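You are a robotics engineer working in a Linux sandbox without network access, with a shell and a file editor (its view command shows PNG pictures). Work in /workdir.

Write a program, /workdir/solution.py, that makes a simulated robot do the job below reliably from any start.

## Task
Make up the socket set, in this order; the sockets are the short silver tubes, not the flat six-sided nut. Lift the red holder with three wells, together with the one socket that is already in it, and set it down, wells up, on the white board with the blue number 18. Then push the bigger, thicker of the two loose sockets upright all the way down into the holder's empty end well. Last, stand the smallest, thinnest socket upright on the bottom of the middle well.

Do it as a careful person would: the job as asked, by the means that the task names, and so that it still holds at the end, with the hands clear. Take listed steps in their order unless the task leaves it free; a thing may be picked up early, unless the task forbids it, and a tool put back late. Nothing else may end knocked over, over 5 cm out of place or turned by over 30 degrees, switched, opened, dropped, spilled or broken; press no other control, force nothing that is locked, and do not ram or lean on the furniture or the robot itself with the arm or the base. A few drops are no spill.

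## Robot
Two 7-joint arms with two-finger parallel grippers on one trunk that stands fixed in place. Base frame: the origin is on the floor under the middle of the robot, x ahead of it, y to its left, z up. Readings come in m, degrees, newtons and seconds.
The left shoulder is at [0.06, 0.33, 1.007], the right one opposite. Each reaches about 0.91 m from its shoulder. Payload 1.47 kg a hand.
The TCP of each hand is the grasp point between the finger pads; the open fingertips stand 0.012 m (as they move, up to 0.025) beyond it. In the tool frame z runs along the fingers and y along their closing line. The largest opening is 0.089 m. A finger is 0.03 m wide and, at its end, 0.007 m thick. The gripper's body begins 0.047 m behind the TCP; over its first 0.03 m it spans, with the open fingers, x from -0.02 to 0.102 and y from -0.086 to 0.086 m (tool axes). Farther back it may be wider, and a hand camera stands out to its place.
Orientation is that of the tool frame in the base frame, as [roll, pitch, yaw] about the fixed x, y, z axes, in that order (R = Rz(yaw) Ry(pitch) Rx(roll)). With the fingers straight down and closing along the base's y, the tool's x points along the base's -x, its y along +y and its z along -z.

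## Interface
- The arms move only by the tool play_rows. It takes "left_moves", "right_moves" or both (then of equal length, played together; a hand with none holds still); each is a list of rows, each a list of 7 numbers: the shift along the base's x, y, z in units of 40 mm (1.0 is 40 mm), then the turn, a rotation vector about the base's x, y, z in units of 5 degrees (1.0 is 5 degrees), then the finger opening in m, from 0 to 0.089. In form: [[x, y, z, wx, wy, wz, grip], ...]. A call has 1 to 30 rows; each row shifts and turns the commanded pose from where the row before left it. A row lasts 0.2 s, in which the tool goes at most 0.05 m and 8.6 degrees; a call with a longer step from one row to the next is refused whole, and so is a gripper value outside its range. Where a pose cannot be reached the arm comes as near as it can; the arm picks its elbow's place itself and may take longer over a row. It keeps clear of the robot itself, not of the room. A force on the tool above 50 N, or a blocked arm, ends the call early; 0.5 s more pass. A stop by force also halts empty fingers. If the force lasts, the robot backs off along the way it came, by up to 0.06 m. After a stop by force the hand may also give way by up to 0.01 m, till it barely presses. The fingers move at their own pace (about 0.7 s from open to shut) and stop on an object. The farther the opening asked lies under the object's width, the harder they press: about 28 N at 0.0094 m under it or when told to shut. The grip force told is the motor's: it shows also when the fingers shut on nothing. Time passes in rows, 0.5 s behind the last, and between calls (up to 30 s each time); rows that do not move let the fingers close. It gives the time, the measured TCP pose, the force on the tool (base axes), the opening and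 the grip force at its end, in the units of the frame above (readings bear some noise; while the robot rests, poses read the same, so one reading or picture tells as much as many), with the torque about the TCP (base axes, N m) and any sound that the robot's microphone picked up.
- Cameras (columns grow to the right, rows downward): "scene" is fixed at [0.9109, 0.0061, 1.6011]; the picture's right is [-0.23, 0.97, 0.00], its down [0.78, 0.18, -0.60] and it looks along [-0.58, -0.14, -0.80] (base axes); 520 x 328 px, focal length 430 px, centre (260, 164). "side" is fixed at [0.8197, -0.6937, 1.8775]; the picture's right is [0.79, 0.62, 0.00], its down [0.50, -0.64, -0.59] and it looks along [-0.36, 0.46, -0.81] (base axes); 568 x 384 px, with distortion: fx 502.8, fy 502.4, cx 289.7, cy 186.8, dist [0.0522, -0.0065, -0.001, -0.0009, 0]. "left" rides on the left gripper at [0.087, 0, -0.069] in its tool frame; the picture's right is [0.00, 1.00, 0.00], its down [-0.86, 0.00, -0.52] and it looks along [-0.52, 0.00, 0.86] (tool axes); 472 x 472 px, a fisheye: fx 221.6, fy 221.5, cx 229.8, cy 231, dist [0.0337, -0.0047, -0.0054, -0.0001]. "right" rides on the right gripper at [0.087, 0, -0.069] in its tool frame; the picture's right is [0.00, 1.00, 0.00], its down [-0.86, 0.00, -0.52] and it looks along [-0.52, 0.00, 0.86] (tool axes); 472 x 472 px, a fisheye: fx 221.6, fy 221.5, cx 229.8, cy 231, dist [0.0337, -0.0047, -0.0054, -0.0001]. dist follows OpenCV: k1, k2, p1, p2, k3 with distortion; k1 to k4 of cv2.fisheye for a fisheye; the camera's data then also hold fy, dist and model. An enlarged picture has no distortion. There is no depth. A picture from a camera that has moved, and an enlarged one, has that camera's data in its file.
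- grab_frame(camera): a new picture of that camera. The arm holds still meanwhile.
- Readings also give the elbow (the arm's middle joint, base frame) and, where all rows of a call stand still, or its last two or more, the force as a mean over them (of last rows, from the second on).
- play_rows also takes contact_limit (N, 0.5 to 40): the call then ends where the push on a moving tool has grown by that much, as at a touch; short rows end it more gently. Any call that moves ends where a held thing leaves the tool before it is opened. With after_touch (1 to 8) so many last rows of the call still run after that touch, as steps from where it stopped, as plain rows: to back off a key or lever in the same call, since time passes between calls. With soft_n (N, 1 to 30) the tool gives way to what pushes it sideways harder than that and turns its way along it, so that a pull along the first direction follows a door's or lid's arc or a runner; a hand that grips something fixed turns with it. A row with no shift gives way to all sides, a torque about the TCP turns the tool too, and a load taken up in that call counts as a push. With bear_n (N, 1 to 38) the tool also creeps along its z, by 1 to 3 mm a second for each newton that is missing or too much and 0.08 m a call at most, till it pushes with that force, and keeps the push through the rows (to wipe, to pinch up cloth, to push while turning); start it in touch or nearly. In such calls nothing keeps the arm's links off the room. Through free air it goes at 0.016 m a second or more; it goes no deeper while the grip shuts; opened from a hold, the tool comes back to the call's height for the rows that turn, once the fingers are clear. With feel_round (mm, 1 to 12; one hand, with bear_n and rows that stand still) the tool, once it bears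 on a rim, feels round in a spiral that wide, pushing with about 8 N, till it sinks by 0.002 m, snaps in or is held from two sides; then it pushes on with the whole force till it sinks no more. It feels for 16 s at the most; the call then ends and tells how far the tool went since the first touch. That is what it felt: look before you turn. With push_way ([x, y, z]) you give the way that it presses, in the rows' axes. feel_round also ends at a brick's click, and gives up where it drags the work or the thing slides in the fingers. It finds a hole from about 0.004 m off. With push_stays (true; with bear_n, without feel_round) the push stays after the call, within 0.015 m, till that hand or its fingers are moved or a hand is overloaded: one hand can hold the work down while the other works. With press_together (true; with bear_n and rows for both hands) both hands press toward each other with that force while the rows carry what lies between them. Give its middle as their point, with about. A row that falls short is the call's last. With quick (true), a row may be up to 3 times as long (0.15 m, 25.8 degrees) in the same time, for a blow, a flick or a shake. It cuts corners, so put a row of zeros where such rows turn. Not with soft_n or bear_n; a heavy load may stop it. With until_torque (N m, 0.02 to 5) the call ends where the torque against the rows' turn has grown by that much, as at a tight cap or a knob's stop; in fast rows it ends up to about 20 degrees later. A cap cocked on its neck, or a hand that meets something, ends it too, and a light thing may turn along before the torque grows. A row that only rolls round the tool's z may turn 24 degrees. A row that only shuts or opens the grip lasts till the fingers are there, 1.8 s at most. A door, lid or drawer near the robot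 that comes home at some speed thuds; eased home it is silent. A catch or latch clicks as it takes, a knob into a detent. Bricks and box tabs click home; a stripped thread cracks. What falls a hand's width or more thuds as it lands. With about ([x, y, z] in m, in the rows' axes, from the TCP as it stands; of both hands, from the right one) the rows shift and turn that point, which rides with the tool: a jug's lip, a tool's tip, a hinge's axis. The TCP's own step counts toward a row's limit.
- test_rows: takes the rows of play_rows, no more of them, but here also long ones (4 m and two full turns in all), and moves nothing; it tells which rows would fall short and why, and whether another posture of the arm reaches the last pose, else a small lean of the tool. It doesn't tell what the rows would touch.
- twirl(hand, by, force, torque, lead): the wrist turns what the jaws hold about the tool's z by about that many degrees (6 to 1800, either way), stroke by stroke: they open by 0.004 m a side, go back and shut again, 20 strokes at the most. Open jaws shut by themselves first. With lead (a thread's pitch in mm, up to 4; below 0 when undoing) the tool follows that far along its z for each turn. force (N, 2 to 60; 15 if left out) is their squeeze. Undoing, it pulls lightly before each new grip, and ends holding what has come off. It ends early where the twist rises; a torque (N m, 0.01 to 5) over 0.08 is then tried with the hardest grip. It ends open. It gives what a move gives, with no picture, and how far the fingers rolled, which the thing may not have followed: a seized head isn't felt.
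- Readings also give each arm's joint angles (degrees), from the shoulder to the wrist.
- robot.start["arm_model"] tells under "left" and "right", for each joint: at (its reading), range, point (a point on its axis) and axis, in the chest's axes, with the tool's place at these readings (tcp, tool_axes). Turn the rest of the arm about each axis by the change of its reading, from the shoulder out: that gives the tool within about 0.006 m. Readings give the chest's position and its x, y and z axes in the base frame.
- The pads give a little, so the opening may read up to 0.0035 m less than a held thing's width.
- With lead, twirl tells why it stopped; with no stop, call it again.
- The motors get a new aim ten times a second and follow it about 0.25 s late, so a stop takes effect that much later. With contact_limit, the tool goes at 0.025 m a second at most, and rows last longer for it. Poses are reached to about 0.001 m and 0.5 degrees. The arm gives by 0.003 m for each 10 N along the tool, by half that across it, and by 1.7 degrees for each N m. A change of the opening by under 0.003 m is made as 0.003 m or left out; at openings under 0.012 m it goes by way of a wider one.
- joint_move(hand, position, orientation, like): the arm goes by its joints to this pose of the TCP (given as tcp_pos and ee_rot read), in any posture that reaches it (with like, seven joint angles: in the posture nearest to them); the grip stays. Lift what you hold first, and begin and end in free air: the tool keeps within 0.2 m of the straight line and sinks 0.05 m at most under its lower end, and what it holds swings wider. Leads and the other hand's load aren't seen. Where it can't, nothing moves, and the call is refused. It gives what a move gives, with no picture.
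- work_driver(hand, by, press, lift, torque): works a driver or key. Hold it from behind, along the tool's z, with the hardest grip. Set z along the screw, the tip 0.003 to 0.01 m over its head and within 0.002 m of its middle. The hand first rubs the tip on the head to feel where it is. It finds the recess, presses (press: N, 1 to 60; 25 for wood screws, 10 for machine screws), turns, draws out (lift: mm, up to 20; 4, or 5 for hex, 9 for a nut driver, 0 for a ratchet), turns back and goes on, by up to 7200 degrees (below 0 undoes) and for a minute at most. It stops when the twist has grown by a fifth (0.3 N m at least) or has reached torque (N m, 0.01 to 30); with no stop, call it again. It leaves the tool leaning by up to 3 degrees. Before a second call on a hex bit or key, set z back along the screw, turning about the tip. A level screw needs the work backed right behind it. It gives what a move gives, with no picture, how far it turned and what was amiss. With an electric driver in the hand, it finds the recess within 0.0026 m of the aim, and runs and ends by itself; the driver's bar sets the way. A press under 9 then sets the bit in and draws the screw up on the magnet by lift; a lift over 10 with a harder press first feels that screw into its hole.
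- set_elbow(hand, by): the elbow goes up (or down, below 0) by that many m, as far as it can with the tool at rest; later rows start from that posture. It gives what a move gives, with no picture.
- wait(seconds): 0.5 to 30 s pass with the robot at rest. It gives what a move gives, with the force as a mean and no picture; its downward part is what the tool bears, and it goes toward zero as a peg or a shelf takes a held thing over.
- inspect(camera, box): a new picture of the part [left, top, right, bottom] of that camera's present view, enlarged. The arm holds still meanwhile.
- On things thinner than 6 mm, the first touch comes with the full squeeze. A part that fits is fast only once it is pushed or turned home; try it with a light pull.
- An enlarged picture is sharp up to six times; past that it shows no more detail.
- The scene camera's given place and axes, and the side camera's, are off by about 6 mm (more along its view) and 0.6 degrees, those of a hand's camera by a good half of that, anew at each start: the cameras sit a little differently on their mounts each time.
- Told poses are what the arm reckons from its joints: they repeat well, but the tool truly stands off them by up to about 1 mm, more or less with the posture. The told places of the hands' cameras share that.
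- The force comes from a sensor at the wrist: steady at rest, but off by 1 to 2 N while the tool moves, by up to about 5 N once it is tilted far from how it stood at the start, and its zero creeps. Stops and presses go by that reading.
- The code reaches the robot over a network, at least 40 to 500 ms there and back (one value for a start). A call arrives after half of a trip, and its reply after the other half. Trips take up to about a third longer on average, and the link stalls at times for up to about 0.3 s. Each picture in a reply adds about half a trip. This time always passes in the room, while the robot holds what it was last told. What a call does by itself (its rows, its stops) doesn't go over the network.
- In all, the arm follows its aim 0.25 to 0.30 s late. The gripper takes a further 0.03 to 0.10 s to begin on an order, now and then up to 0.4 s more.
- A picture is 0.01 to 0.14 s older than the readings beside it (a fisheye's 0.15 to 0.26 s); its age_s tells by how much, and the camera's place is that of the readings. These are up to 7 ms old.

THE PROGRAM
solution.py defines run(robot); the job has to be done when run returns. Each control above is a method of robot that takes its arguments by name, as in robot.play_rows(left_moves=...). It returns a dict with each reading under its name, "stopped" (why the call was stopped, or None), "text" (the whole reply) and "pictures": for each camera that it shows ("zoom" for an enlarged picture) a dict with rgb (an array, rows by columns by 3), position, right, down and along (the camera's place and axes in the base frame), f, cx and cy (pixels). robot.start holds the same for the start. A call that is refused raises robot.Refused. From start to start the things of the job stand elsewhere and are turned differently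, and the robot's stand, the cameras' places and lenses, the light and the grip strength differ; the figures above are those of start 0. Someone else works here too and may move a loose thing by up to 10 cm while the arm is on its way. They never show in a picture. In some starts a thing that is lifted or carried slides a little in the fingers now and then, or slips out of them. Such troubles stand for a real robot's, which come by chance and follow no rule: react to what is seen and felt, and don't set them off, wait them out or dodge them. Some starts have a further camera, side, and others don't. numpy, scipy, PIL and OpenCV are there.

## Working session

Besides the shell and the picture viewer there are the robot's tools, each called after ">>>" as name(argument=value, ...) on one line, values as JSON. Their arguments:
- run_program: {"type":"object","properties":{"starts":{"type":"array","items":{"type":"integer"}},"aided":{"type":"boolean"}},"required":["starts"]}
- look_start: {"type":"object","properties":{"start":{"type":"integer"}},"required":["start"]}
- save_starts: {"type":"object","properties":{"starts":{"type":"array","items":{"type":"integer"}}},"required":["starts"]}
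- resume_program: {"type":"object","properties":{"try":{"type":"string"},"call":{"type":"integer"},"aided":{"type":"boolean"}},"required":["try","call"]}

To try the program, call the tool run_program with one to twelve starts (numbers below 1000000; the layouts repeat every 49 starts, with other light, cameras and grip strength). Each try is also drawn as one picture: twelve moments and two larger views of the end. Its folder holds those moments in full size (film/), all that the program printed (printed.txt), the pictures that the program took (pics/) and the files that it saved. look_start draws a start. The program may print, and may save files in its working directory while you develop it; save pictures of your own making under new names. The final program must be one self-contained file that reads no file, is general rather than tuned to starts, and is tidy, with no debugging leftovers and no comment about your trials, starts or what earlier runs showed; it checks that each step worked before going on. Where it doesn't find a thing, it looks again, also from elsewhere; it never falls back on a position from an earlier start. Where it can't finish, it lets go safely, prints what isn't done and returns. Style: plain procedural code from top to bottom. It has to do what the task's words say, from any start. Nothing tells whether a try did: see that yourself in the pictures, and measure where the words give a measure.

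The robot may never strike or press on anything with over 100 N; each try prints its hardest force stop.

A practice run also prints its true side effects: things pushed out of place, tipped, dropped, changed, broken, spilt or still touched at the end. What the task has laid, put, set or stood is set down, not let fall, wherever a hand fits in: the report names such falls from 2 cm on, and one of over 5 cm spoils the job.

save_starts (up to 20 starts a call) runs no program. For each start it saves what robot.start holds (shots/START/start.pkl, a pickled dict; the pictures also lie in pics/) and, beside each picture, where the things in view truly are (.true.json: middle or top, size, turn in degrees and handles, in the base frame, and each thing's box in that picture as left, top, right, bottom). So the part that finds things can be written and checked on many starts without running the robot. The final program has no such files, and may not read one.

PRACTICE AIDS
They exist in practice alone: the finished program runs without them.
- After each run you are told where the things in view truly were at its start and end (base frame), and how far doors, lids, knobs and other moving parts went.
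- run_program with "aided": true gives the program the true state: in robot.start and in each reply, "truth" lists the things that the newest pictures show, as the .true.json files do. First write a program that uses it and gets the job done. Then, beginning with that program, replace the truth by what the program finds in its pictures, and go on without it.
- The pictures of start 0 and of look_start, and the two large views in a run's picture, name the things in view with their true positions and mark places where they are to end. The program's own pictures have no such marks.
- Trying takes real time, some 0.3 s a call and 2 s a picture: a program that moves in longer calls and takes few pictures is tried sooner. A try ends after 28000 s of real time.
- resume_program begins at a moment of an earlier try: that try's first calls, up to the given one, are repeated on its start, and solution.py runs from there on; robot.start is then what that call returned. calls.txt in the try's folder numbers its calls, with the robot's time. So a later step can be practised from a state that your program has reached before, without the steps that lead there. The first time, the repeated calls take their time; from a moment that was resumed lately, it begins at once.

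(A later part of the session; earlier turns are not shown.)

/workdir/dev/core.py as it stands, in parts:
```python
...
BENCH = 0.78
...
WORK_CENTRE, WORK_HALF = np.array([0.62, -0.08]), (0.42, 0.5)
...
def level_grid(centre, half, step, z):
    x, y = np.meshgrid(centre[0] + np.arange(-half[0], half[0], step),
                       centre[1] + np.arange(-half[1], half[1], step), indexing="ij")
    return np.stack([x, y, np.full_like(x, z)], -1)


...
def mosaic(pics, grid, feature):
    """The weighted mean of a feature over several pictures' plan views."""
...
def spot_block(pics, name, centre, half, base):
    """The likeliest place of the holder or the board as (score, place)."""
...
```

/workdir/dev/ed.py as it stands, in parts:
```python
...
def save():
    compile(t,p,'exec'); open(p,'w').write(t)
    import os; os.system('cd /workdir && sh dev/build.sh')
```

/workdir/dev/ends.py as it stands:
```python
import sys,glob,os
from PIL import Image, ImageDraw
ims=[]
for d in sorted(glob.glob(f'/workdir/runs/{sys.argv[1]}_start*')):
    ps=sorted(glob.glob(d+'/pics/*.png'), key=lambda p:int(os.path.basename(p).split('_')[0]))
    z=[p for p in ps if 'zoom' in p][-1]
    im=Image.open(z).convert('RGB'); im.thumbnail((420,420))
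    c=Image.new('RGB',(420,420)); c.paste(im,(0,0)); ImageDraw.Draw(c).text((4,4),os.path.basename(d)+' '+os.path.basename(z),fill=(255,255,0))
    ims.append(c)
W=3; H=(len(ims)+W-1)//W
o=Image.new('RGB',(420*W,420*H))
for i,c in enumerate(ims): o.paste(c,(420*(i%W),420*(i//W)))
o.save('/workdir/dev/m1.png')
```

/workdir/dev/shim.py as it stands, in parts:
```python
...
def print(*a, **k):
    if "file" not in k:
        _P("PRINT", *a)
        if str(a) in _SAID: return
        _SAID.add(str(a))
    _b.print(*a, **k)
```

View /workdir/dev/m1.png

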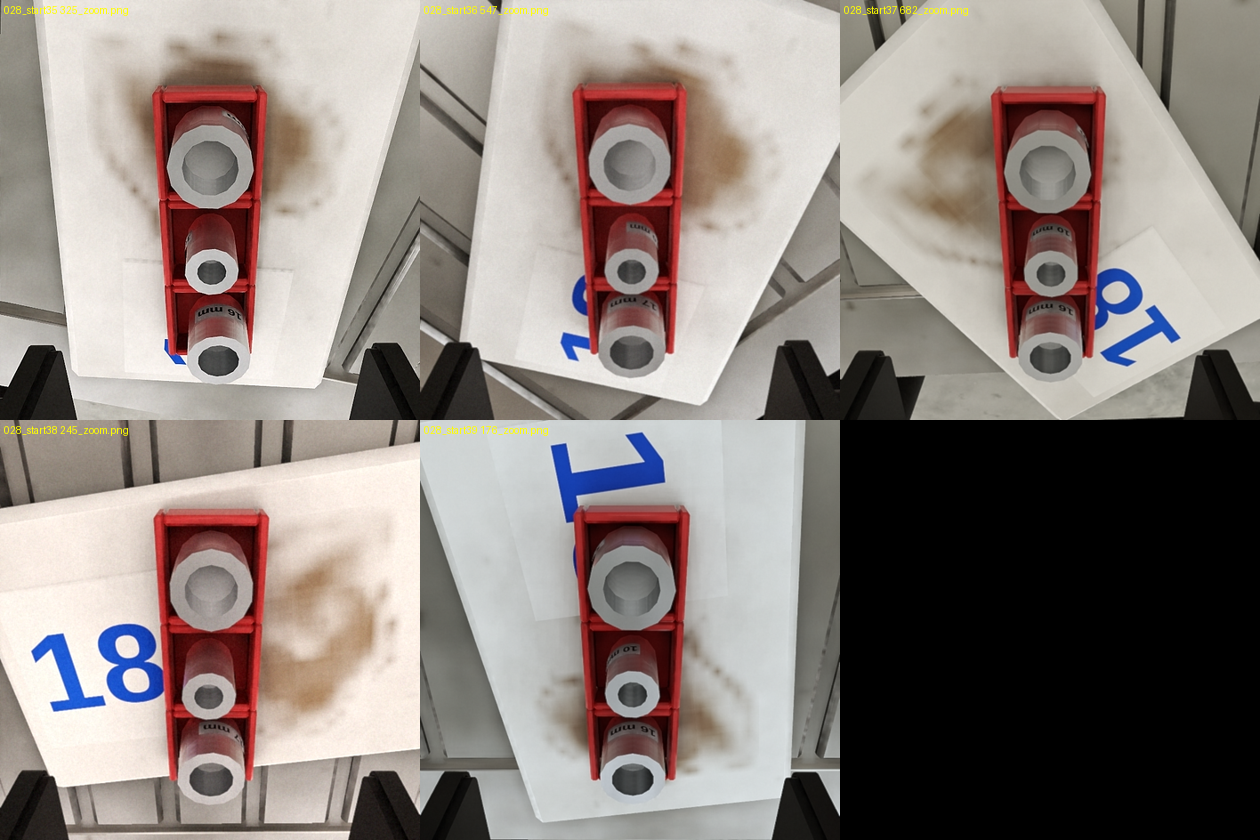

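```bash
cd /workdir; head -c 1200 runs/028_start37/calls.txt; echo; grep -n -i "stopp\|left the" runs/028_start37/calls.txt | cut -c1-220 | head -40; wc runs/028_start37/calls.txt
```

```text
1 5.0 s play_rows
2 10.2 s play_rows
3 14.0 s play_rows
4 15.6 s play_rows
5 20.8 s play_rows
6 25.9 s play_rows
7 26.4 s grab_frame
8 28.5 s play_rows
9 29.0 s grab_frame
10 31.2 s play_rows
11 31.6 s grab_frame
12 33.7 s play_rows
13 34.1 s grab_frame
14 36.6 s play_rows
15 37.0 s grab_frame
16 39.1 s play_rows
17 39.6 s grab_frame
18 41.8 s play_rows
19 42.2 s grab_frame
20 44.4 s play_rows
21 44.8 s grab_frame
22 47.0 s play_rows
23 47.4 s grab_frame
24 49.3 s play_rows
25 49.8 s grab_frame
26 51.9 s play_rows
27 52.2 s grab_frame
28 62.2 s play_rows
29 67.1 s play_rows
30 67.6 s inspect
31 73.7 s play_rows
32 74.2 s inspect
33 76.8 s play_rows
34 77.2 s inspect
35 83.4 s play_rows
36 83.8 s inspect
37 88.8 s play_rows
38 92.5 s play_rows
39 96.3 s play_rows
40 97.9 s play_rows
41 101.0 s play_rows
42 101.7 s grab_frame
43 103.9 s play_rows
44 104.3 s grab_frame
45 106.5 s play_rows
46 106.9 s grab_frame
47 109.0 s play_rows
48 109.5 s grab_frame
49 111.8 s play_rows
50 112.2 s grab_frame
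51 114.4 s play_rows
52 114.8 s grab_frame
53 116.9 s play_rows
54 117.3 s grab_frame
55 119.6 s play_rows
56 120.0 s grab_frame
57 122.2 s play_rows
58 122.6 s grab_frame
59 124.6 s play_rows
  629  2516 13911 runs/028_start37/calls.txt
```

>>> run_program(starts=[40,41,42,43,44], aided=false)

```text
start 40: the program ran to its end; ended at 702 s after 348 calls; force stops 0; side effects: none; picture: runs/029_start40/film.png
truly, at the start (base frame, m): socket holder middle [0.313, 0.216, 0.788], turned -86.0 degrees; number board middle [0.304, -0.26, 0.786], turned 84.0 degrees; socket middle [0.498, -0.154, 0.797], turned 22.0 degrees; near socket well top [0.273, 0.213, 0.783], turned -86.0 degrees; socket middle [0.749, 0.063, 0.797], turned -118.0 degrees; middle socket well top [0.313, 0.216, 0.783], turned -86.0 degrees; nut middle [0.51, -0.08, 0.786], turned -90.0 degrees; torch battery middle [0.59, -0.16, 0.81], turned -90.0 degrees; new spark plug middle [0.61, -0.025, 0.829], turned -90.0 degrees; torch battery middle [0.59, -0.22, 0.81], turned -90.0 degrees; bolt middle [0.537, -0.258, 0.787], turned 160.0 degrees; old spark plug middle [0.61, 0.065, 0.829], turned -90.0 degrees; cylinder head middle [0.61, 0.02, 0.799], turned -90.0 degrees; bolt middle [0.537, -0.303, 0.787], turned 160.0 degrees; coiled vacuum hose middle [0.289, 0.756, 0.69], turned -78.0 degrees; crane boom middle [0.595, 0.813, 1.135], slid to -0.0 (shut 0.0, open 0.09)
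truly, at the end (base frame, m): socket holder middle [0.304, -0.258, 0.8], turned -147.0 degrees; number board middle [0.304, -0.26, 0.786], turned 84.0 degrees; socket middle [0.283, -0.225, 0.812], turned 118.0 degrees; near socket well top [0.283, -0.224, 0.795], turned -147.0 degrees; socket middle [0.305, -0.258, 0.812], turned -132.0 degrees; middle socket well top [0.304, -0.258, 0.795], turned -147.0 degrees; crane boom middle [0.595, 0.813, 1.135], slid to -0.0 (shut 0.0, open 0.09); bearing packer lever middle [0.648, -0.675, 0.876], turned to -0.0 degrees (shut 0.0, open 14.0); dry ball bearing middle [0.55, -0.47, 0.787], turned -90.0 degrees; bearing packer lid middle [0.646, -0.575, 0.827], turned to -0.0 degrees (shut 0.0, open 100.0); socket middle [0.326, -0.292, 0.812], turned -147.0 degrees
truly, parts that move: crane boom slides from 0 (shut) to 90 (open) mm: -0 at the start, -0 to -0 on the way, -0 at the end; battery tester contact arm turns from 0 (shut) to 100 (open) degrees: 100 at the start, 100 to 100 on the way, 100 at the end; battery tester test button slides from 0 (shut) to 5 (open) mm: -0 at the start, -0 to -0 on the way, -0 at the end; bearing packer lever turns from 0 (shut) to 14 (open) degrees: -0 at the start, -0 to -0 on the way, -0 at the end; bearing packer lid turns from 0 (shut) to 100 (open) degrees: -0 at the start, -0 to -0 on the way, -0 at the end; crane pump lever turns from 0 (shut) to 40 (open) degrees: -0 at the start, -0 to -0 on the way, -0 at the end
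Trouble: stopped in row 14 (left hand): the held thing left the tool
Trouble: stopped in row 7 (left hand): the held thing left the tool
The socket set is made up.

start 41: the program ran to its end; ended at 453 s after 246 calls; force stops 0; side effects: none; picture: runs/029_start41/film.png
truly, at the start (base frame, m): socket holder middle [0.586, 0.187, 0.788], turned 122.0 degrees; number board middle [0.435, -0.368, 0.786], turned -73.0 degrees; socket middle [0.449, -0.164, 0.797], turned -40.0 degrees; near socket well top [0.62, 0.208, 0.783], turned 122.0 degrees; socket middle [0.796, -0.079, 0.797], turned -170.0 degrees; middle socket well top [0.586, 0.187, 0.783], turned 122.0 degrees; socket middle [0.552, 0.166, 0.8], turned 122.0 degrees; nut middle [0.61, -0.13, 0.786], turned -90.0 degrees; bolt middle [0.637, -0.308, 0.787], turned 160.0 degrees; torch battery middle [0.69, -0.21, 0.81], turned -90.0 degrees; torch battery middle [0.69, -0.27, 0.81], turned -90.0 degrees; bolt middle [0.637, -0.353, 0.787], turned 160.0 degrees; new spark plug middle [0.71, -0.075, 0.829], turned -90.0 degrees; cylinder head middle [0.71, -0.03, 0.799], turned -90.0 degrees; old spark plug middle [0.71, 0.015, 0.829], turned -90.0 degrees
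truly, at the end (base frame, m): socket holder middle [0.435, -0.366, 0.8], turned 89.0 degrees; number board middle [0.435, -0.368, 0.786], turned -73.0 degrees; socket middle [0.475, -0.368, 0.812], turned -91.0 degrees; near socket well top [0.475, -0.367, 0.795], turned 89.0 degrees; socket middle [0.435, -0.366, 0.812], turned -137.0 degrees; middle socket well top [0.435, -0.366, 0.795], turned 89.0 degrees; crane boom middle [0.695, 0.763, 1.135], slid to -0.0 (shut 0.0, open 0.09); socket middle [0.396, -0.365, 0.812], turned 89.0 degrees
truly, parts that move: crane pump lever turns from 0 (shut) to 40 (open) degrees: -0 at the start, -0 to -0 on the way, -0 at the end; battery tester contact arm turns from 0 (shut) to 100 (open) degrees: 100 at the start, 100 to 100 on the way, 100 at the end; crane boom slides from 0 (shut) to 90 (open) mm: -0 at the start, -0 to -0 on the way, -0 at the end; battery tester test button slides from 0 (shut) to 5 (open) mm: -0 at the start, -0 to -0 on the way, -0 at the end; bearing packer lid turns from 0 (shut) to 100 (open) degrees: -0 at the start, -0 to -0 on the way, -0 at the end
Trouble: stopped in row 15 (right hand): the held thing left the tool
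The socket set is made up.

start 42: the program ran to its end; ended at 1414 s after 816 calls; force stops 0; side effects: table socket tipped; table socket was pushed out of place; picture: runs/029_start42/film.png
truly, at the start (base frame, m): socket holder middle [0.479, 0.107, 0.788], turned 161.0 degrees; number board middle [0.517, -0.256, 0.786], turned 121.0 degrees; socket middle [0.499, 0.015, 0.797], turned 7.0 degrees; near socket well top [0.492, 0.145, 0.783], turned 161.0 degrees; socket middle [0.621, -0.085, 0.797], turned 41.0 degrees; middle socket well top [0.479, 0.107, 0.783], turned 161.0 degrees; socket middle [0.466, 0.069, 0.8], turned 161.0 degrees; nut middle [0.66, -0.13, 0.786], turned -90.0 degrees; bolt middle [0.687, -0.308, 0.787], turned 160.0 degrees; torch battery middle [0.74, -0.21, 0.81], turned -90.0 degrees; bolt middle [0.687, -0.353, 0.787], turned 160.0 degrees; torch battery middle [0.74, -0.27, 0.81], turned -90.0 degrees; new spark plug middle [0.76, -0.075, 0.829], turned -90.0 degrees
truly, at the end (base frame, m): socket holder middle [0.542, 0.005, 0.788], turned 146.0 degrees; number board middle [0.517, -0.256, 0.786], turned 121.0 degrees; socket middle [0.499, 0.015, 0.797], turned 7.0 degrees; near socket well top [0.564, 0.038, 0.783], turned 146.0 degrees; socket middle [0.621, -0.085, 0.797], turned 41.0 degrees; middle socket well top [0.542, 0.005, 0.783], turned 146.0 degrees; crane boom middle [0.745, 0.763, 1.135], slid to -0.0 (shut 0.0, open 0.09)
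truly, parts that move: crane pump lever turns from 0 (shut) to 40 (open) degrees: -0 at the start, -0 to -0 on the way, -0 at the end; battery tester contact arm turns from 0 (shut) to 100 (open) degrees: 100 at the start, 100 to 100 on the way, 100 at the end; crane boom slides from 0 (shut) to 90 (open) mm: -0 at the start, -0 to -0 on the way, -0 at the end; battery tester test button slides from 0 (shut) to 5 (open) mm: -0 at the start, -0 to -0 on the way, -0 at the end
Trouble: stopped in row 14 (right hand): the held thing left the tool
Not done: setting the holder with its socket on the board; pushing the big socket down in the end well; standing the small socket in the middle well; the last check

start 43: the program ran to its end; ended at 387 s after 222 calls; force stops 0; side effects: none; picture: runs/029_start43/film.png
truly, at the start (base frame, m): socket holder middle [0.491, 0.156, 0.788], turned -7.0 degrees; number board middle [0.55, -0.301, 0.786], turned 102.0 degrees; socket middle [0.644, -0.101, 0.797], turned 91.0 degrees; near socket well top [0.486, 0.116, 0.783], turned -7.0 degrees; socket middle [0.695, 0.008, 0.797], turned 143.0 degrees; middle socket well top [0.491, 0.156, 0.783], turned -7.0 degrees; socket middle [0.496, 0.196, 0.8], turned -7.0 degrees; nut middle [0.71, -0.18, 0.786], turned -90.0 degrees; bolt middle [0.737, -0.358, 0.787], turned 160.0 degrees
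truly, at the end (base frame, m): socket holder middle [0.551, -0.305, 0.8], turned -90.0 degrees; number board middle [0.55, -0.301, 0.786], turned 102.0 degrees; socket middle [0.511, -0.304, 0.812], turned 71.0 degrees; near socket well top [0.511, -0.305, 0.795], turned -90.0 degrees; socket middle [0.551, -0.304, 0.813], turned 113.0 degrees; middle socket well top [0.551, -0.305, 0.795], turned -90.0 degrees
truly, parts that move: crane pump lever turns from 0 (shut) to 40 (open) degrees: -0 at the start, -0 to -0 on the way, -0 at the end; battery tester contact arm turns from 0 (shut) to 100 (open) degrees: 100 at the start, 100 to 100 on the way, 100 at the end; battery tester test button slides from 0 (shut) to 5 (open) mm: -0 at the start, -0 to -0 on the way, -0 at the end
Trouble: the holder did not come to rest
The socket set is made up.

start 44: the program ran to its end; ended at 1061 s after 573 calls; force stops 0; side effects: none; picture: runs/029_start44/film.png
truly, at the start (base frame, m): socket holder middle [0.436, 0.177, 0.788], turned -155.0 degrees; number board middle [0.484, -0.394, 0.786], turned 74.0 degrees; socket middle [0.545, -0.012, 0.797], turned -46.0 degrees; near socket well top [0.419, 0.213, 0.783], turned -155.0 degrees; socket middle [0.831, 0.077, 0.797], turned 111.0 degrees; middle socket well top [0.436, 0.177, 0.783], turned -155.0 degrees; socket middle [0.453, 0.141, 0.8], turned -155.0 degrees; nut middle [0.66, -0.18, 0.786], turned -90.0 degrees
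truly, at the end (base frame, m): socket holder middle [0.483, -0.398, 0.8], turned 75.0 degrees; number board middle [0.484, -0.394, 0.786], turned 74.0 degrees; socket middle [0.521, -0.409, 0.813], turned -105.0 degrees; near socket well top [0.522, -0.409, 0.795], turned 75.0 degrees; socket middle [0.483, -0.397, 0.813], turned 120.0 degrees; middle socket well top [0.483, -0.398, 0.795], turned 75.0 degrees; socket middle [0.445, -0.388, 0.812], turned 75.0 degrees; crane boom middle [0.745, 0.713, 1.135], slid to -0.0 (shut 0.0, open 0.09)
truly, parts that move: crane pump lever turns from 0 (shut) to 40 (open) degrees: -0 at the start, -0 to -0 on the way, -0 at the end; battery tester contact arm turns from 0 (shut) to 100 (open) degrees: 100 at the start, 100 to 100 on the way, 100 at the end; crane boom slides from 0 (shut) to 90 (open) mm: -0 at the start, -0 to -0 on the way, -0 at the end; battery tester test button slides from 0 (shut) to 5 (open) mm: -0 at the start, -0 to -0 on the way, -0 at the end; bearing packer lid turns from 0 (shut) to 100 (open) degrees: -0 at the start, -0 to -0 on the way, -0 at the end
Trouble: the small did not come to rest
Trouble: the small did not come to rest
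Trouble: the small did not come to rest
Trouble: the small did not come to rest
Trouble: the small did not come to rest
Trouble: the small did not come to rest
Trouble: the small did not come to rest
Trouble: the small did not come to rest
Trouble: the small did not come to rest
The socket set is made up.
```

```bash
cd /workdir; python dev/ends.py 029
```

```text
(no output)
```

View /workdir/dev/m1.png

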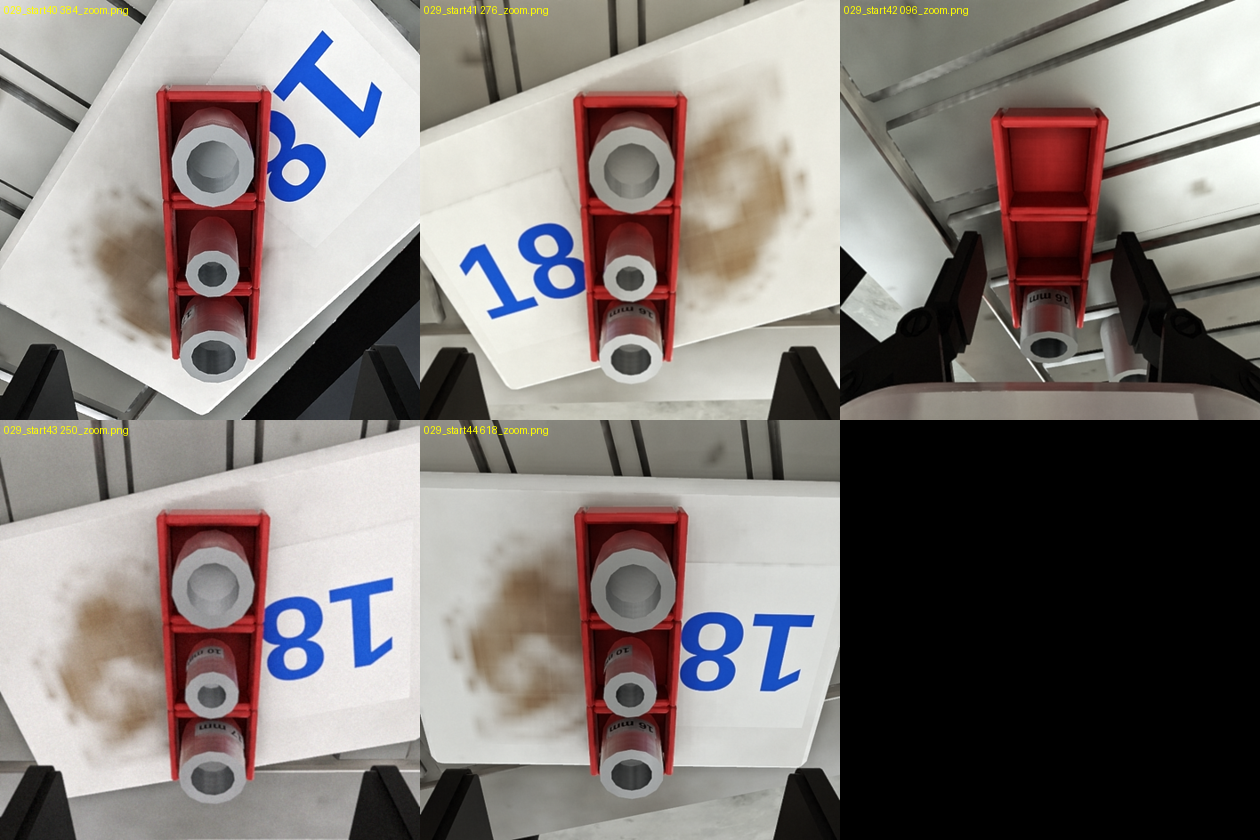

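View /workdir/runs/029_start42/film.png

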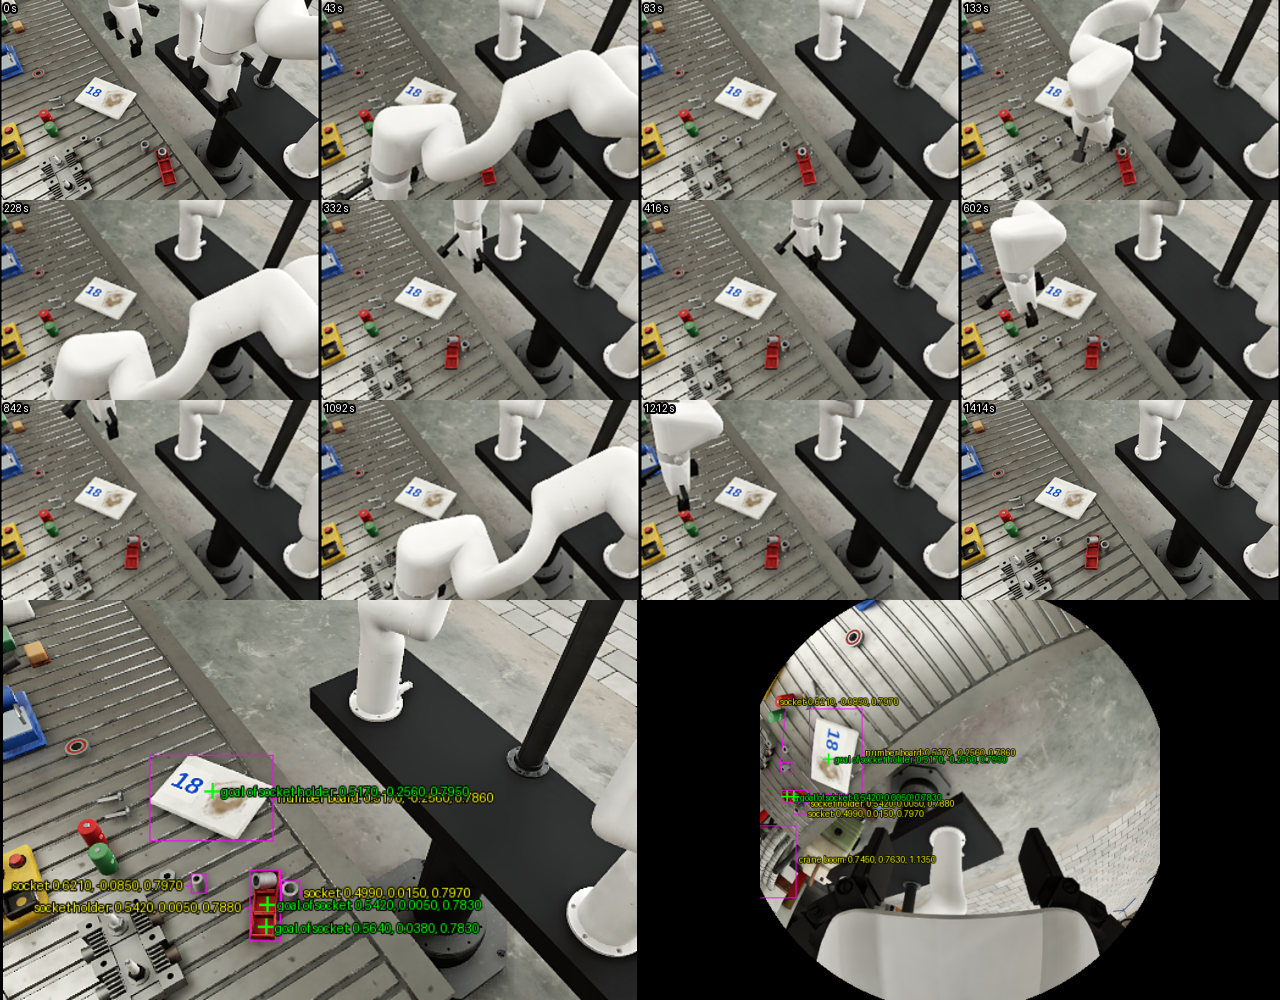

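```bash
cd /workdir; cat dev/shim.py; cat dev/off.py; ls runs/029_start42/pics | grep png | sed -n 25,75p | tr '\n' ' '; cat runs/029_start42/pics/$(ls runs/029_start42/pics | grep json | sed -n 40p)
```

```text
# ======== development logging ========
import pickle as _pk, time as _tm, traceback as _tb
_OUT = open("out.txt", "w"); _LOG = []; _T = {"clock": 0, "depth": 0, "truth": {}}
def _fmt(v):
    if isinstance(v, np.ndarray):
        return "[" + " ".join(f"{x:.4f}" if abs(x) < 1.5 else f"{x:.1f}" for x in v) + "]" if v.ndim == 1 and len(v) < 10 else f"<{v.shape}>"
    if isinstance(v, (float, np.floating)): return f"{v:.4g}"
    if isinstance(v, dict): return f"pic{v.get('n')}" if "rgb" in v else "{..}"
    if isinstance(v, SimpleNamespace): return "" if hasattr(v, "robot") else f"<{v.name} {v.hand} {v.pose[3]:.0f} {v.pose[4]:.0f}>{v.tilt:.0f} {'D' if v.direct else 'L' if v.lies else 'R'}>"
    if isinstance(v, (list, tuple)): return "(" + ", ".join(_fmt(x) for x in v[:5]) + ")"
    return str(v)
def _P(*a): print(f"{_T['clock']:6.1f}", " " * _T["depth"], *a, file=_OUT, flush=True)
def _wrap(name, pre=False):
    f = globals()[name]
    def g(*a, **k):
        head = name + "(" + ", ".join(x for x in map(_fmt, a) if x) + ")"
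        if pre: _P(">", head); _T["depth"] += 1
        t = _tm.process_time()
        try: r = f(*a, **k)
        finally: _T["depth"] -= pre
        t = _tm.process_time() - t
        if name == "choose": head = "choose"
        if name == "can_follow": head = "can_follow"
        if (not pre or r is not None) and not (name == "can_follow" and r): _P("<" if pre else "=", name if pre else head, "->", _fmt(r), f"[{t:.1f}s]" if t > 1 else "")
        if name in ("fit_ring", "fit_block"): _LOG.append((name, a[0].get("n"), a[1:], r))
        if name == "fit_tube": _LOG.append((name, [p["n"] for p in a[0]], a[1:], r))
        if name == "calibrate": _P("mount", _fmt(a[0].mount[a[1]]))
        if name == "survey": _LOG.append(("survey", a[0].clutter, dict(a[0].place), dict(a[0].mount))); _P("places", {k: _fmt(v) for k, v in a[0].place.items()})
        return r
    globals()[name] = g
class _Robot:
    def __init__(self, r): self.r = r; self.start = r.start; self.Refused = r.Refused; self.n = 0
    def __getattr__(self, name):
        def call(**k):
            self.n += 1
            q = getattr(self.r, name)(**k)
            _T["clock"] = q.get("clock", _T["clock"])
            for p in q.get("pictures", {}).values(): p["n"] = self.n
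            if name == "play_rows":
                h = "left" if "left_moves" in k else "right"
                if "contact_limit" in k or q["stopped"] or "reach" in q["text"] or "sound" in q["text"] or "heard" in q["text"]:
                    extra = [l for l in q["text"].split("\n") if not l.startswith(("left_", "right_", "clock", "chest", "stopped")) and "allow a turn" not in l]
                    _P(f"#{self.n}", h, k.get("contact_limit"), q[h + "_tcp_pos"], "F", q[h + "_contact_force"], "w", q[h + "_gripper_width"], (q["stopped"] or "")[:90], str(extra)[:150] if extra else "")
                _LOG.append(("move", self.n, h, {a: b for a, b in q.items() if a.startswith(h) or a == "clock"}))
            for t in q.get("truth") or []:
                if t["name"] in ("socket", "socket holder", "number board"):
                    key = (t["name"], t["size"][0]); val = (t["centre"], t["yaw"], t["tilt"])
                    if q.get("pictures") and _T["truth"].get(key) != val: _T["truth"][key] = val; _P("   truth", key, val)
            return q
        return call
_photo = photo
def photo(s, *a, **k):
    p = _photo(s, *a, **k)
    _LOG.append(("pic", p["n"], dict({a: b for a, b in p.items() if a != "rgb"}, png=cv2.imencode(".png", p["rgb"])[1])))
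    return p
for _n in ("fit_ring", "fit_block", "locate", "choose", "can_follow", "fit_tube", "hollowness", "find_bumps", "check_wells"): _wrap(_n)
for _n in ("survey", "calibrate", "fetch", "deliver", "rest", "insert", "set_down", "press_home", "review", "recover", "look_again", "retrieve", "stand_up", "look_around", "examine", "let_go"): _wrap(_n, True)
_run = run
def run(robot):
    if len(robot.start.get("pictures", {})) < 3:
        robot.start["pictures"] = {c: robot.grab_frame(camera=c)["pictures"][c] for c in ("left", "right", "scene")}
    try: _run(_Robot(robot))
    except Exception: _P(_tb.format_exc()); print("CRASH")
    finally: _pk.dump(_LOG, open("log.pkl", "wb"))
_STATES = {}; PRESET = {}; LOAD = None; DROPS = []
_next = next_step
def next_step(s):
    global LOAD
    if LOAD:
        vars(s).update(_pk.load(open(f"/workdir/runs/{LOAD[0]}/states.pkl", "rb"))[LOAD[1]]); LOAD = None
    vars(s).update(PRESET); PRESET.clear()
    _STATES[s.robot.n] = _pk.loads(_pk.dumps({k: v for k, v in vars(s).items() if k not in ("robot", "now", "pic", "heading")}))
    _pk.dump(_STATES, open("states.pkl", "wb")); _P(f"STEP after call {s.robot.n}", sorted(s.inside))
    return _next(s)
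_hold = check_hold
def check_hold(s):
    r = _hold(s); p, t = tool_frame(s, s.held.hand)
    _P("   held middle", _fmt(p + t @ s.held.foot + 0.017 * UP))
    return r
_carry = carry
def carry(s, ends):
    for d in DROPS:
        if d[0] == s.held.name:
            DROPS.remove(d); h = s.held.hand
            if d[1] == "goal": _carry(s, ends)
            here = tool_pose(s, h)
            move(s, h, here + [0, 0, d[2], 0, 0]); move(s, h, here + [d[3], d[4], d[2], d[6] if len(d) > 6 else 0, d[5]])
            set_grip(s, h, s.held.width + 0.03); move(s, h, raised(tool_pose(s, h), 0.04)); set_grip(s, h, 0.0); _P("INJECTED DROP")
            raise RuntimeError("injected drop")
    r = _carry(s, ends); _P("carry ->", _fmt(r)); return r
_unwind = unwind
def unwind(s, hand):
    j = s.now[hand + "_joint angles"]; _unwind(s, hand)
    if j != s.now[hand + "_joint angles"]: _P("unwound", hand, [round(x) for x in j], [round(x) for x in s.now[hand + "_joint angles"]])
def OLD(run, **k):
    v = [l for l in _pk.load(open(f"/workdir/runs/{run}/log.pkl", "rb")) if l[0] == "survey"][0]
    PRESET.update(mount=v[3], calibrated=set(SIDE), fixtures=cv2.dilate(height_map(np.repeat(v[1], 2, 0)), np.ones((3, 3))), surveys=1, **k)
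import builtins as _b
_SAID = set()
def print(*a, **k):
    if "file" not in k:
        _P("PRINT", *a)
        if str(a) in _SAID: return
        _SAID.add(str(a))
    _b.print(*a, **k)
import pickle,numpy as np,cv2,core
from core import *
np.set_printoptions(precision=3,suppress=True,linewidth=180)
LUT=cv2.applyColorMap(np.arange(256,dtype=np.uint8)[:,None],cv2.COLORMAP_JET)[:,0]
def state(run,call=None):
    S=pickle.load(open(f'/workdir/runs/{run}/states.pkl','rb')); k=max(S) if call is None else call
    return SimpleNamespace(**S[k])
def show(s,out='m1.png',paths=(),box=(0.25,1.05,-0.5,0.42)):
    k=1000; im=np.full((int((box[1]-box[0])*k),int((box[3]-box[2])*k),3),40,np.uint8)
    px=lambda p:(int((box[3]-p[1])*k),int((box[1]-p[0])*k))
    for p in s.bench.data[::20]: cv2.circle(im,px(p),1,(80,80,80),-1)
    pts=np.vstack([s.clutter]+[top_points(n,p) for n,p in known_parts(s)])
    for p in pts[np.argsort(pts[:,2])]:
        c=LUT[int(min(255,(p[2]-BENCH)/.12*255))]; cv2.circle(im,px(p),2,[int(x) for x in c],-1)
    for path in paths:
        for p in path: cv2.circle(im,px(p),2,(255,255,255),-1)
    if out: cv2.imwrite(out,im)
    return im
064_right.png 067_right.png 069_right.png 071_right.png 074_right.png 076_right.png 079_zoom.png 081_zoom.png 084_zoom.png 086_zoom.png 092_zoom.png 096_zoom.png 110_left.png 112_left.png 114_left.png 116_left.png 119_left.png 121_left.png 123_left.png 125_left.png 127_left.png 129_left.png 132_left.png 139_right.png 141_right.png 143_right.png 145_right.png 147_right.png 150_right.png 152_right.png 154_right.png 156_right.png 158_right.png 160_right.png 167_left.png 169_left.png 172_left.png 174_left.png 176_left.png 178_left.png 180_left.png 182_left.png 184_left.png 186_left.png 189_left.png 195_right.png 198_right.png 200_right.png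 202_right.png 204_right.png 206_right.png {"position": [0.5548, 0.1761, 1.04], "right": [-0.0008, -1.0, 0.0009], "down": [-0.8567, 0.0011, 0.5158], "along": [-0.5158, -0.0003, -0.8567], "f": 221.6, "cx": 229.8, "cy": 231.0, "fy": 221.5, "dist": [0.0337, -0.0047, -0.0054, -0.0001], "model": "fisheye", "age_s": 0.221}
```

```bash
cd /workdir/dev; cat > t42.py <<'EOF'
import json,glob,os
from off import *
from PIL import Image
def load(run,lo,hi,kinds=('left','right')):
    out=[]
    for p in sorted(glob.glob(f'/workdir/runs/{run}/pics/*.png')):
        n,k=os.path.basename(p)[:-4].split('_'); n=int(n)
        if lo<=n<=hi and k in kinds:
            j=json.load(open(p[:-4]+'.json')); j={a:(np.array(b) if isinstance(b,list) else b) for a,b in j.items()}
            j['rgb']=np.array(Image.open(p).convert('RGB')); j['tool']=None; j['n']=n; out.append(j)
    return out
if __name__=='__main__':
  for lo,hi in ((1,76),(110,160),(167,220)):
    pics=load('029_start42',lo,hi)
    print(len(pics),[spot_block(pics,'holder',WORK_CENTRE,WORK_HALF,b) for b in (BENCH,BENCH+.012)])
  grid=level_grid([.52,.02],(.12,.12),0.0005,BENCH+.016)
  a=mosaic(pics,grid,redness)
  b=np.dstack([mosaic(pics,grid,lambda im:im[...,c]) for c in (2,1,0)])
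  cv2.imwrite('m1.png',np.hstack([b,np.dstack([a*255]*3)])[::-1,::-1].clip(0,255).astype(np.uint8))
EOF
python t42.py
```

```text
22 [(0.41185376048088074, array([ 0.48 ,  0.106,  0.78 , 72.   ])), (0.2744678258895874, array([  0.732,  -0.26 ,   0.792, 108.   ]))]
22 [(0.35659411549568176, array([ 0.558,  0.028,  0.78 , 56.   ])), (0.28932106494903564, array([ 0.556,  0.026,  0.792, 48.   ]))]
22 [(0.36546003818511963, array([ 0.558,  0.026,  0.78 , 56.   ])), (0.3001439869403839, array([ 0.738, -0.264,  0.792, 88.   ]))]
```

View /workdir/dev/m1.png

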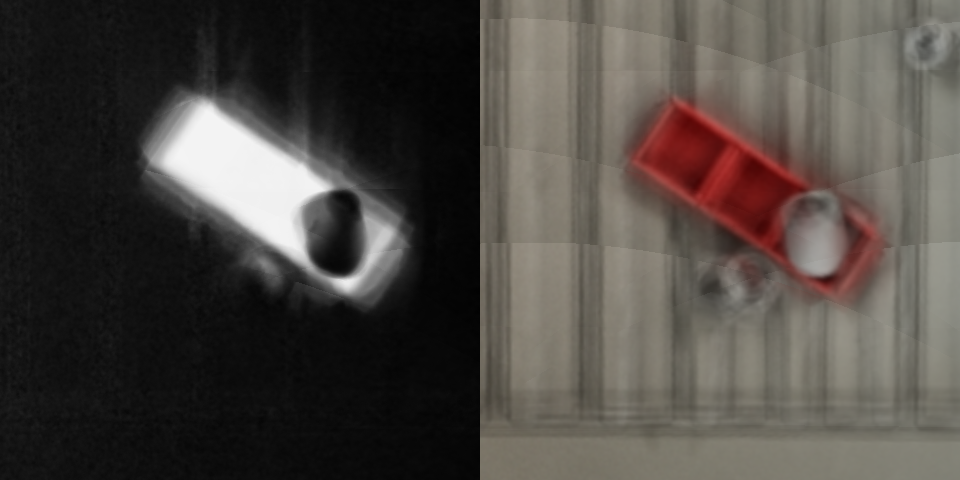

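```bash
cd /workdir; ls runs/029_start44/pics | grep zoom.png | tr '\n' ' '; cat > dev/zs.py <<'EOF'
import sys,glob,os
from PIL import Image, ImageDraw
run=sys.argv[1]; size=int(sys.argv[2]); lo,hi=int(sys.argv[3]),int(sys.argv[4]); kind=sys.argv[5] if len(sys.argv)>5 else 'zoom'
ims=[]
for p in sorted(glob.glob(f'/workdir/runs/{run}/pics/*{kind}.png')):
    n=int(os.path.basename(p).split('_')[0])
    if lo<=n<=hi:
        im=Image.open(p).convert('RGB'); im.thumbnail((size,size)); c=Image.new('RGB',(size,size)); c.paste(im,(0,0))
        ImageDraw.Draw(c).text((4,4),os.path.basename(p),fill=(255,255,0)); ims.append(c)
W=1280//size; H=(len(ims)+W-1)//W
o=Image.new('RGB',(size*W,size*H))
for i,c in enumerate(ims): o.paste(c,(size*(i%W),size*(i//W)))
o.save('/workdir/dev/m1.png')
EOF
python dev/zs.py 029_start44 213 150 620
```

```text
037_zoom.png 040_zoom.png 042_zoom.png 045_zoom.png 079_zoom.png 081_zoom.png 084_zoom.png 086_zoom.png 092_zoom.png 096_zoom.png 111_zoom.png 119_zoom.png 183_zoom.png 186_zoom.png 194_zoom.png 195_zoom.png 204_zoom.png 221_zoom.png 224_zoom.png 231_zoom.png 247_zoom.png 306_zoom.png 308_zoom.png 310_zoom.png 325_zoom.png 332_zoom.png 340_zoom.png 405_zoom.png 407_zoom.png 409_zoom.png 422_zoom.png 430_zoom.png 437_zoom.png 502_zoom.png 504_zoom.png 506_zoom.png 519_zoom.png 526_zoom.png 534_zoom.png 601_zoom.png 604_zoom.png 610_zoom.png 611_zoom.png 618_zoom.png 
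```

View /workdir/dev/m1.png

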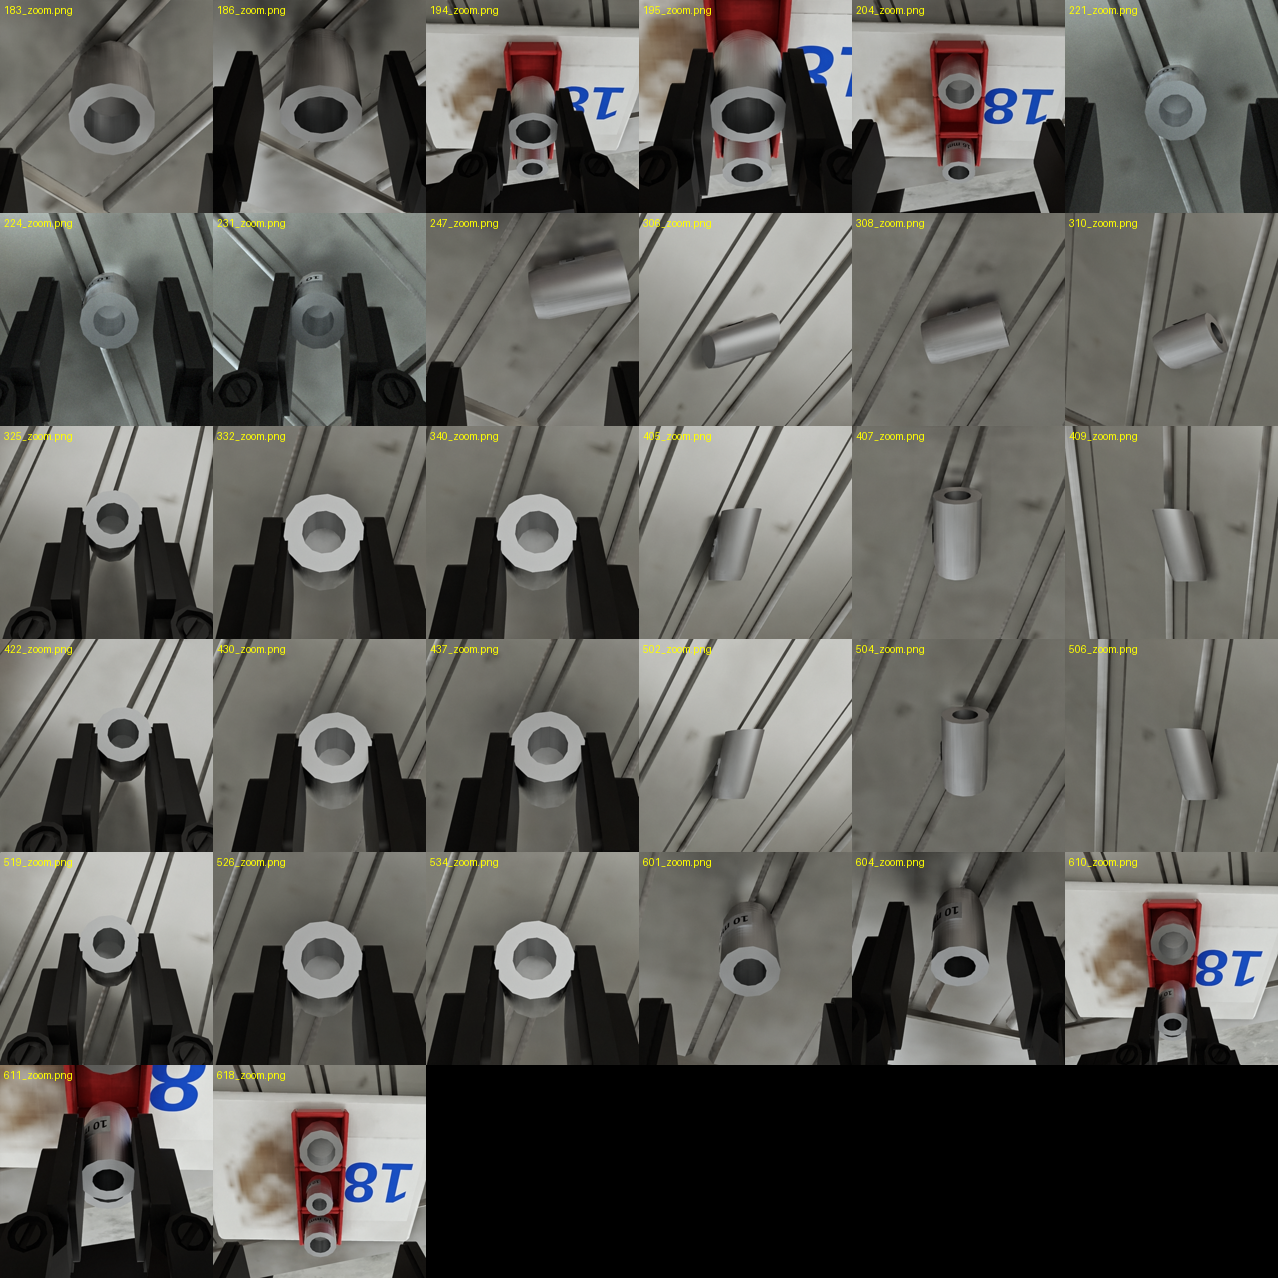

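```bash
cd /workdir; python dev/zs.py 028_start37 183 330 690; cp dev/m1.png dev/m2.png; python dev/zs.py 029_start43 256 90 190; awk '$1>=85 && $1<=150' runs/029_start43/calls.txt | tr '\n' ';'
```

```text
85 182.3 s play_rows;86 183.7 s play_rows;87 183.8 s grab_frame;88 185.2 s play_rows;89 187.5 s play_rows;90 188.9 s play_rows;91 190.7 s play_rows;92 193.1 s play_rows;93 196.5 s play_rows;94 199.8 s play_rows;95 201.2 s play_rows;96 204.0 s play_rows;97 204.0 s grab_frame;98 205.6 s play_rows;99 205.7 s grab_frame;100 207.3 s play_rows;101 207.4 s grab_frame;102 209.0 s play_rows;103 209.1 s grab_frame;104 210.9 s play_rows;105 210.9 s grab_frame;106 212.6 s play_rows;107 212.6 s grab_frame;108 214.2 s play_rows;109 214.3 s grab_frame;110 215.9 s play_rows;111 216.0 s grab_frame;112 217.6 s play_rows;113 217.7 s grab_frame;114 219.1 s play_rows;115 219.1 s grab_frame;116 220.6 s play_rows;117 220.6 s grab_frame;118 224.2 s play_rows;119 227.6 s play_rows;120 231.0 s play_rows;121 232.8 s play_rows;122 235.4 s play_rows;123 235.5 s grab_frame;124 237.1 s play_rows;125 237.2 s grab_frame;126 238.8 s play_rows;127 238.8 s grab_frame;128 240.5 s play_rows;129 240.6 s grab_frame;130 242.4 s play_rows;131 242.4 s grab_frame;132 244.1 s play_rows;133 244.1 s grab_frame;134 245.7 s play_rows;135 245.8 s grab_frame;136 247.4 s play_rows;137 247.5 s grab_frame;138 249.1 s play_rows;139 249.2 s grab_frame;140 250.6 s play_rows;141 250.6 s grab_frame;142 252.1 s play_rows;143 252.1 s grab_frame;144 265.4 s test_rows;145 265.5 s test_rows;146 268.3 s play_rows;147 269.9 s play_rows;148 270.0 s inspect;149 271.5 s play_rows;150 275.3 s play_rows;
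```

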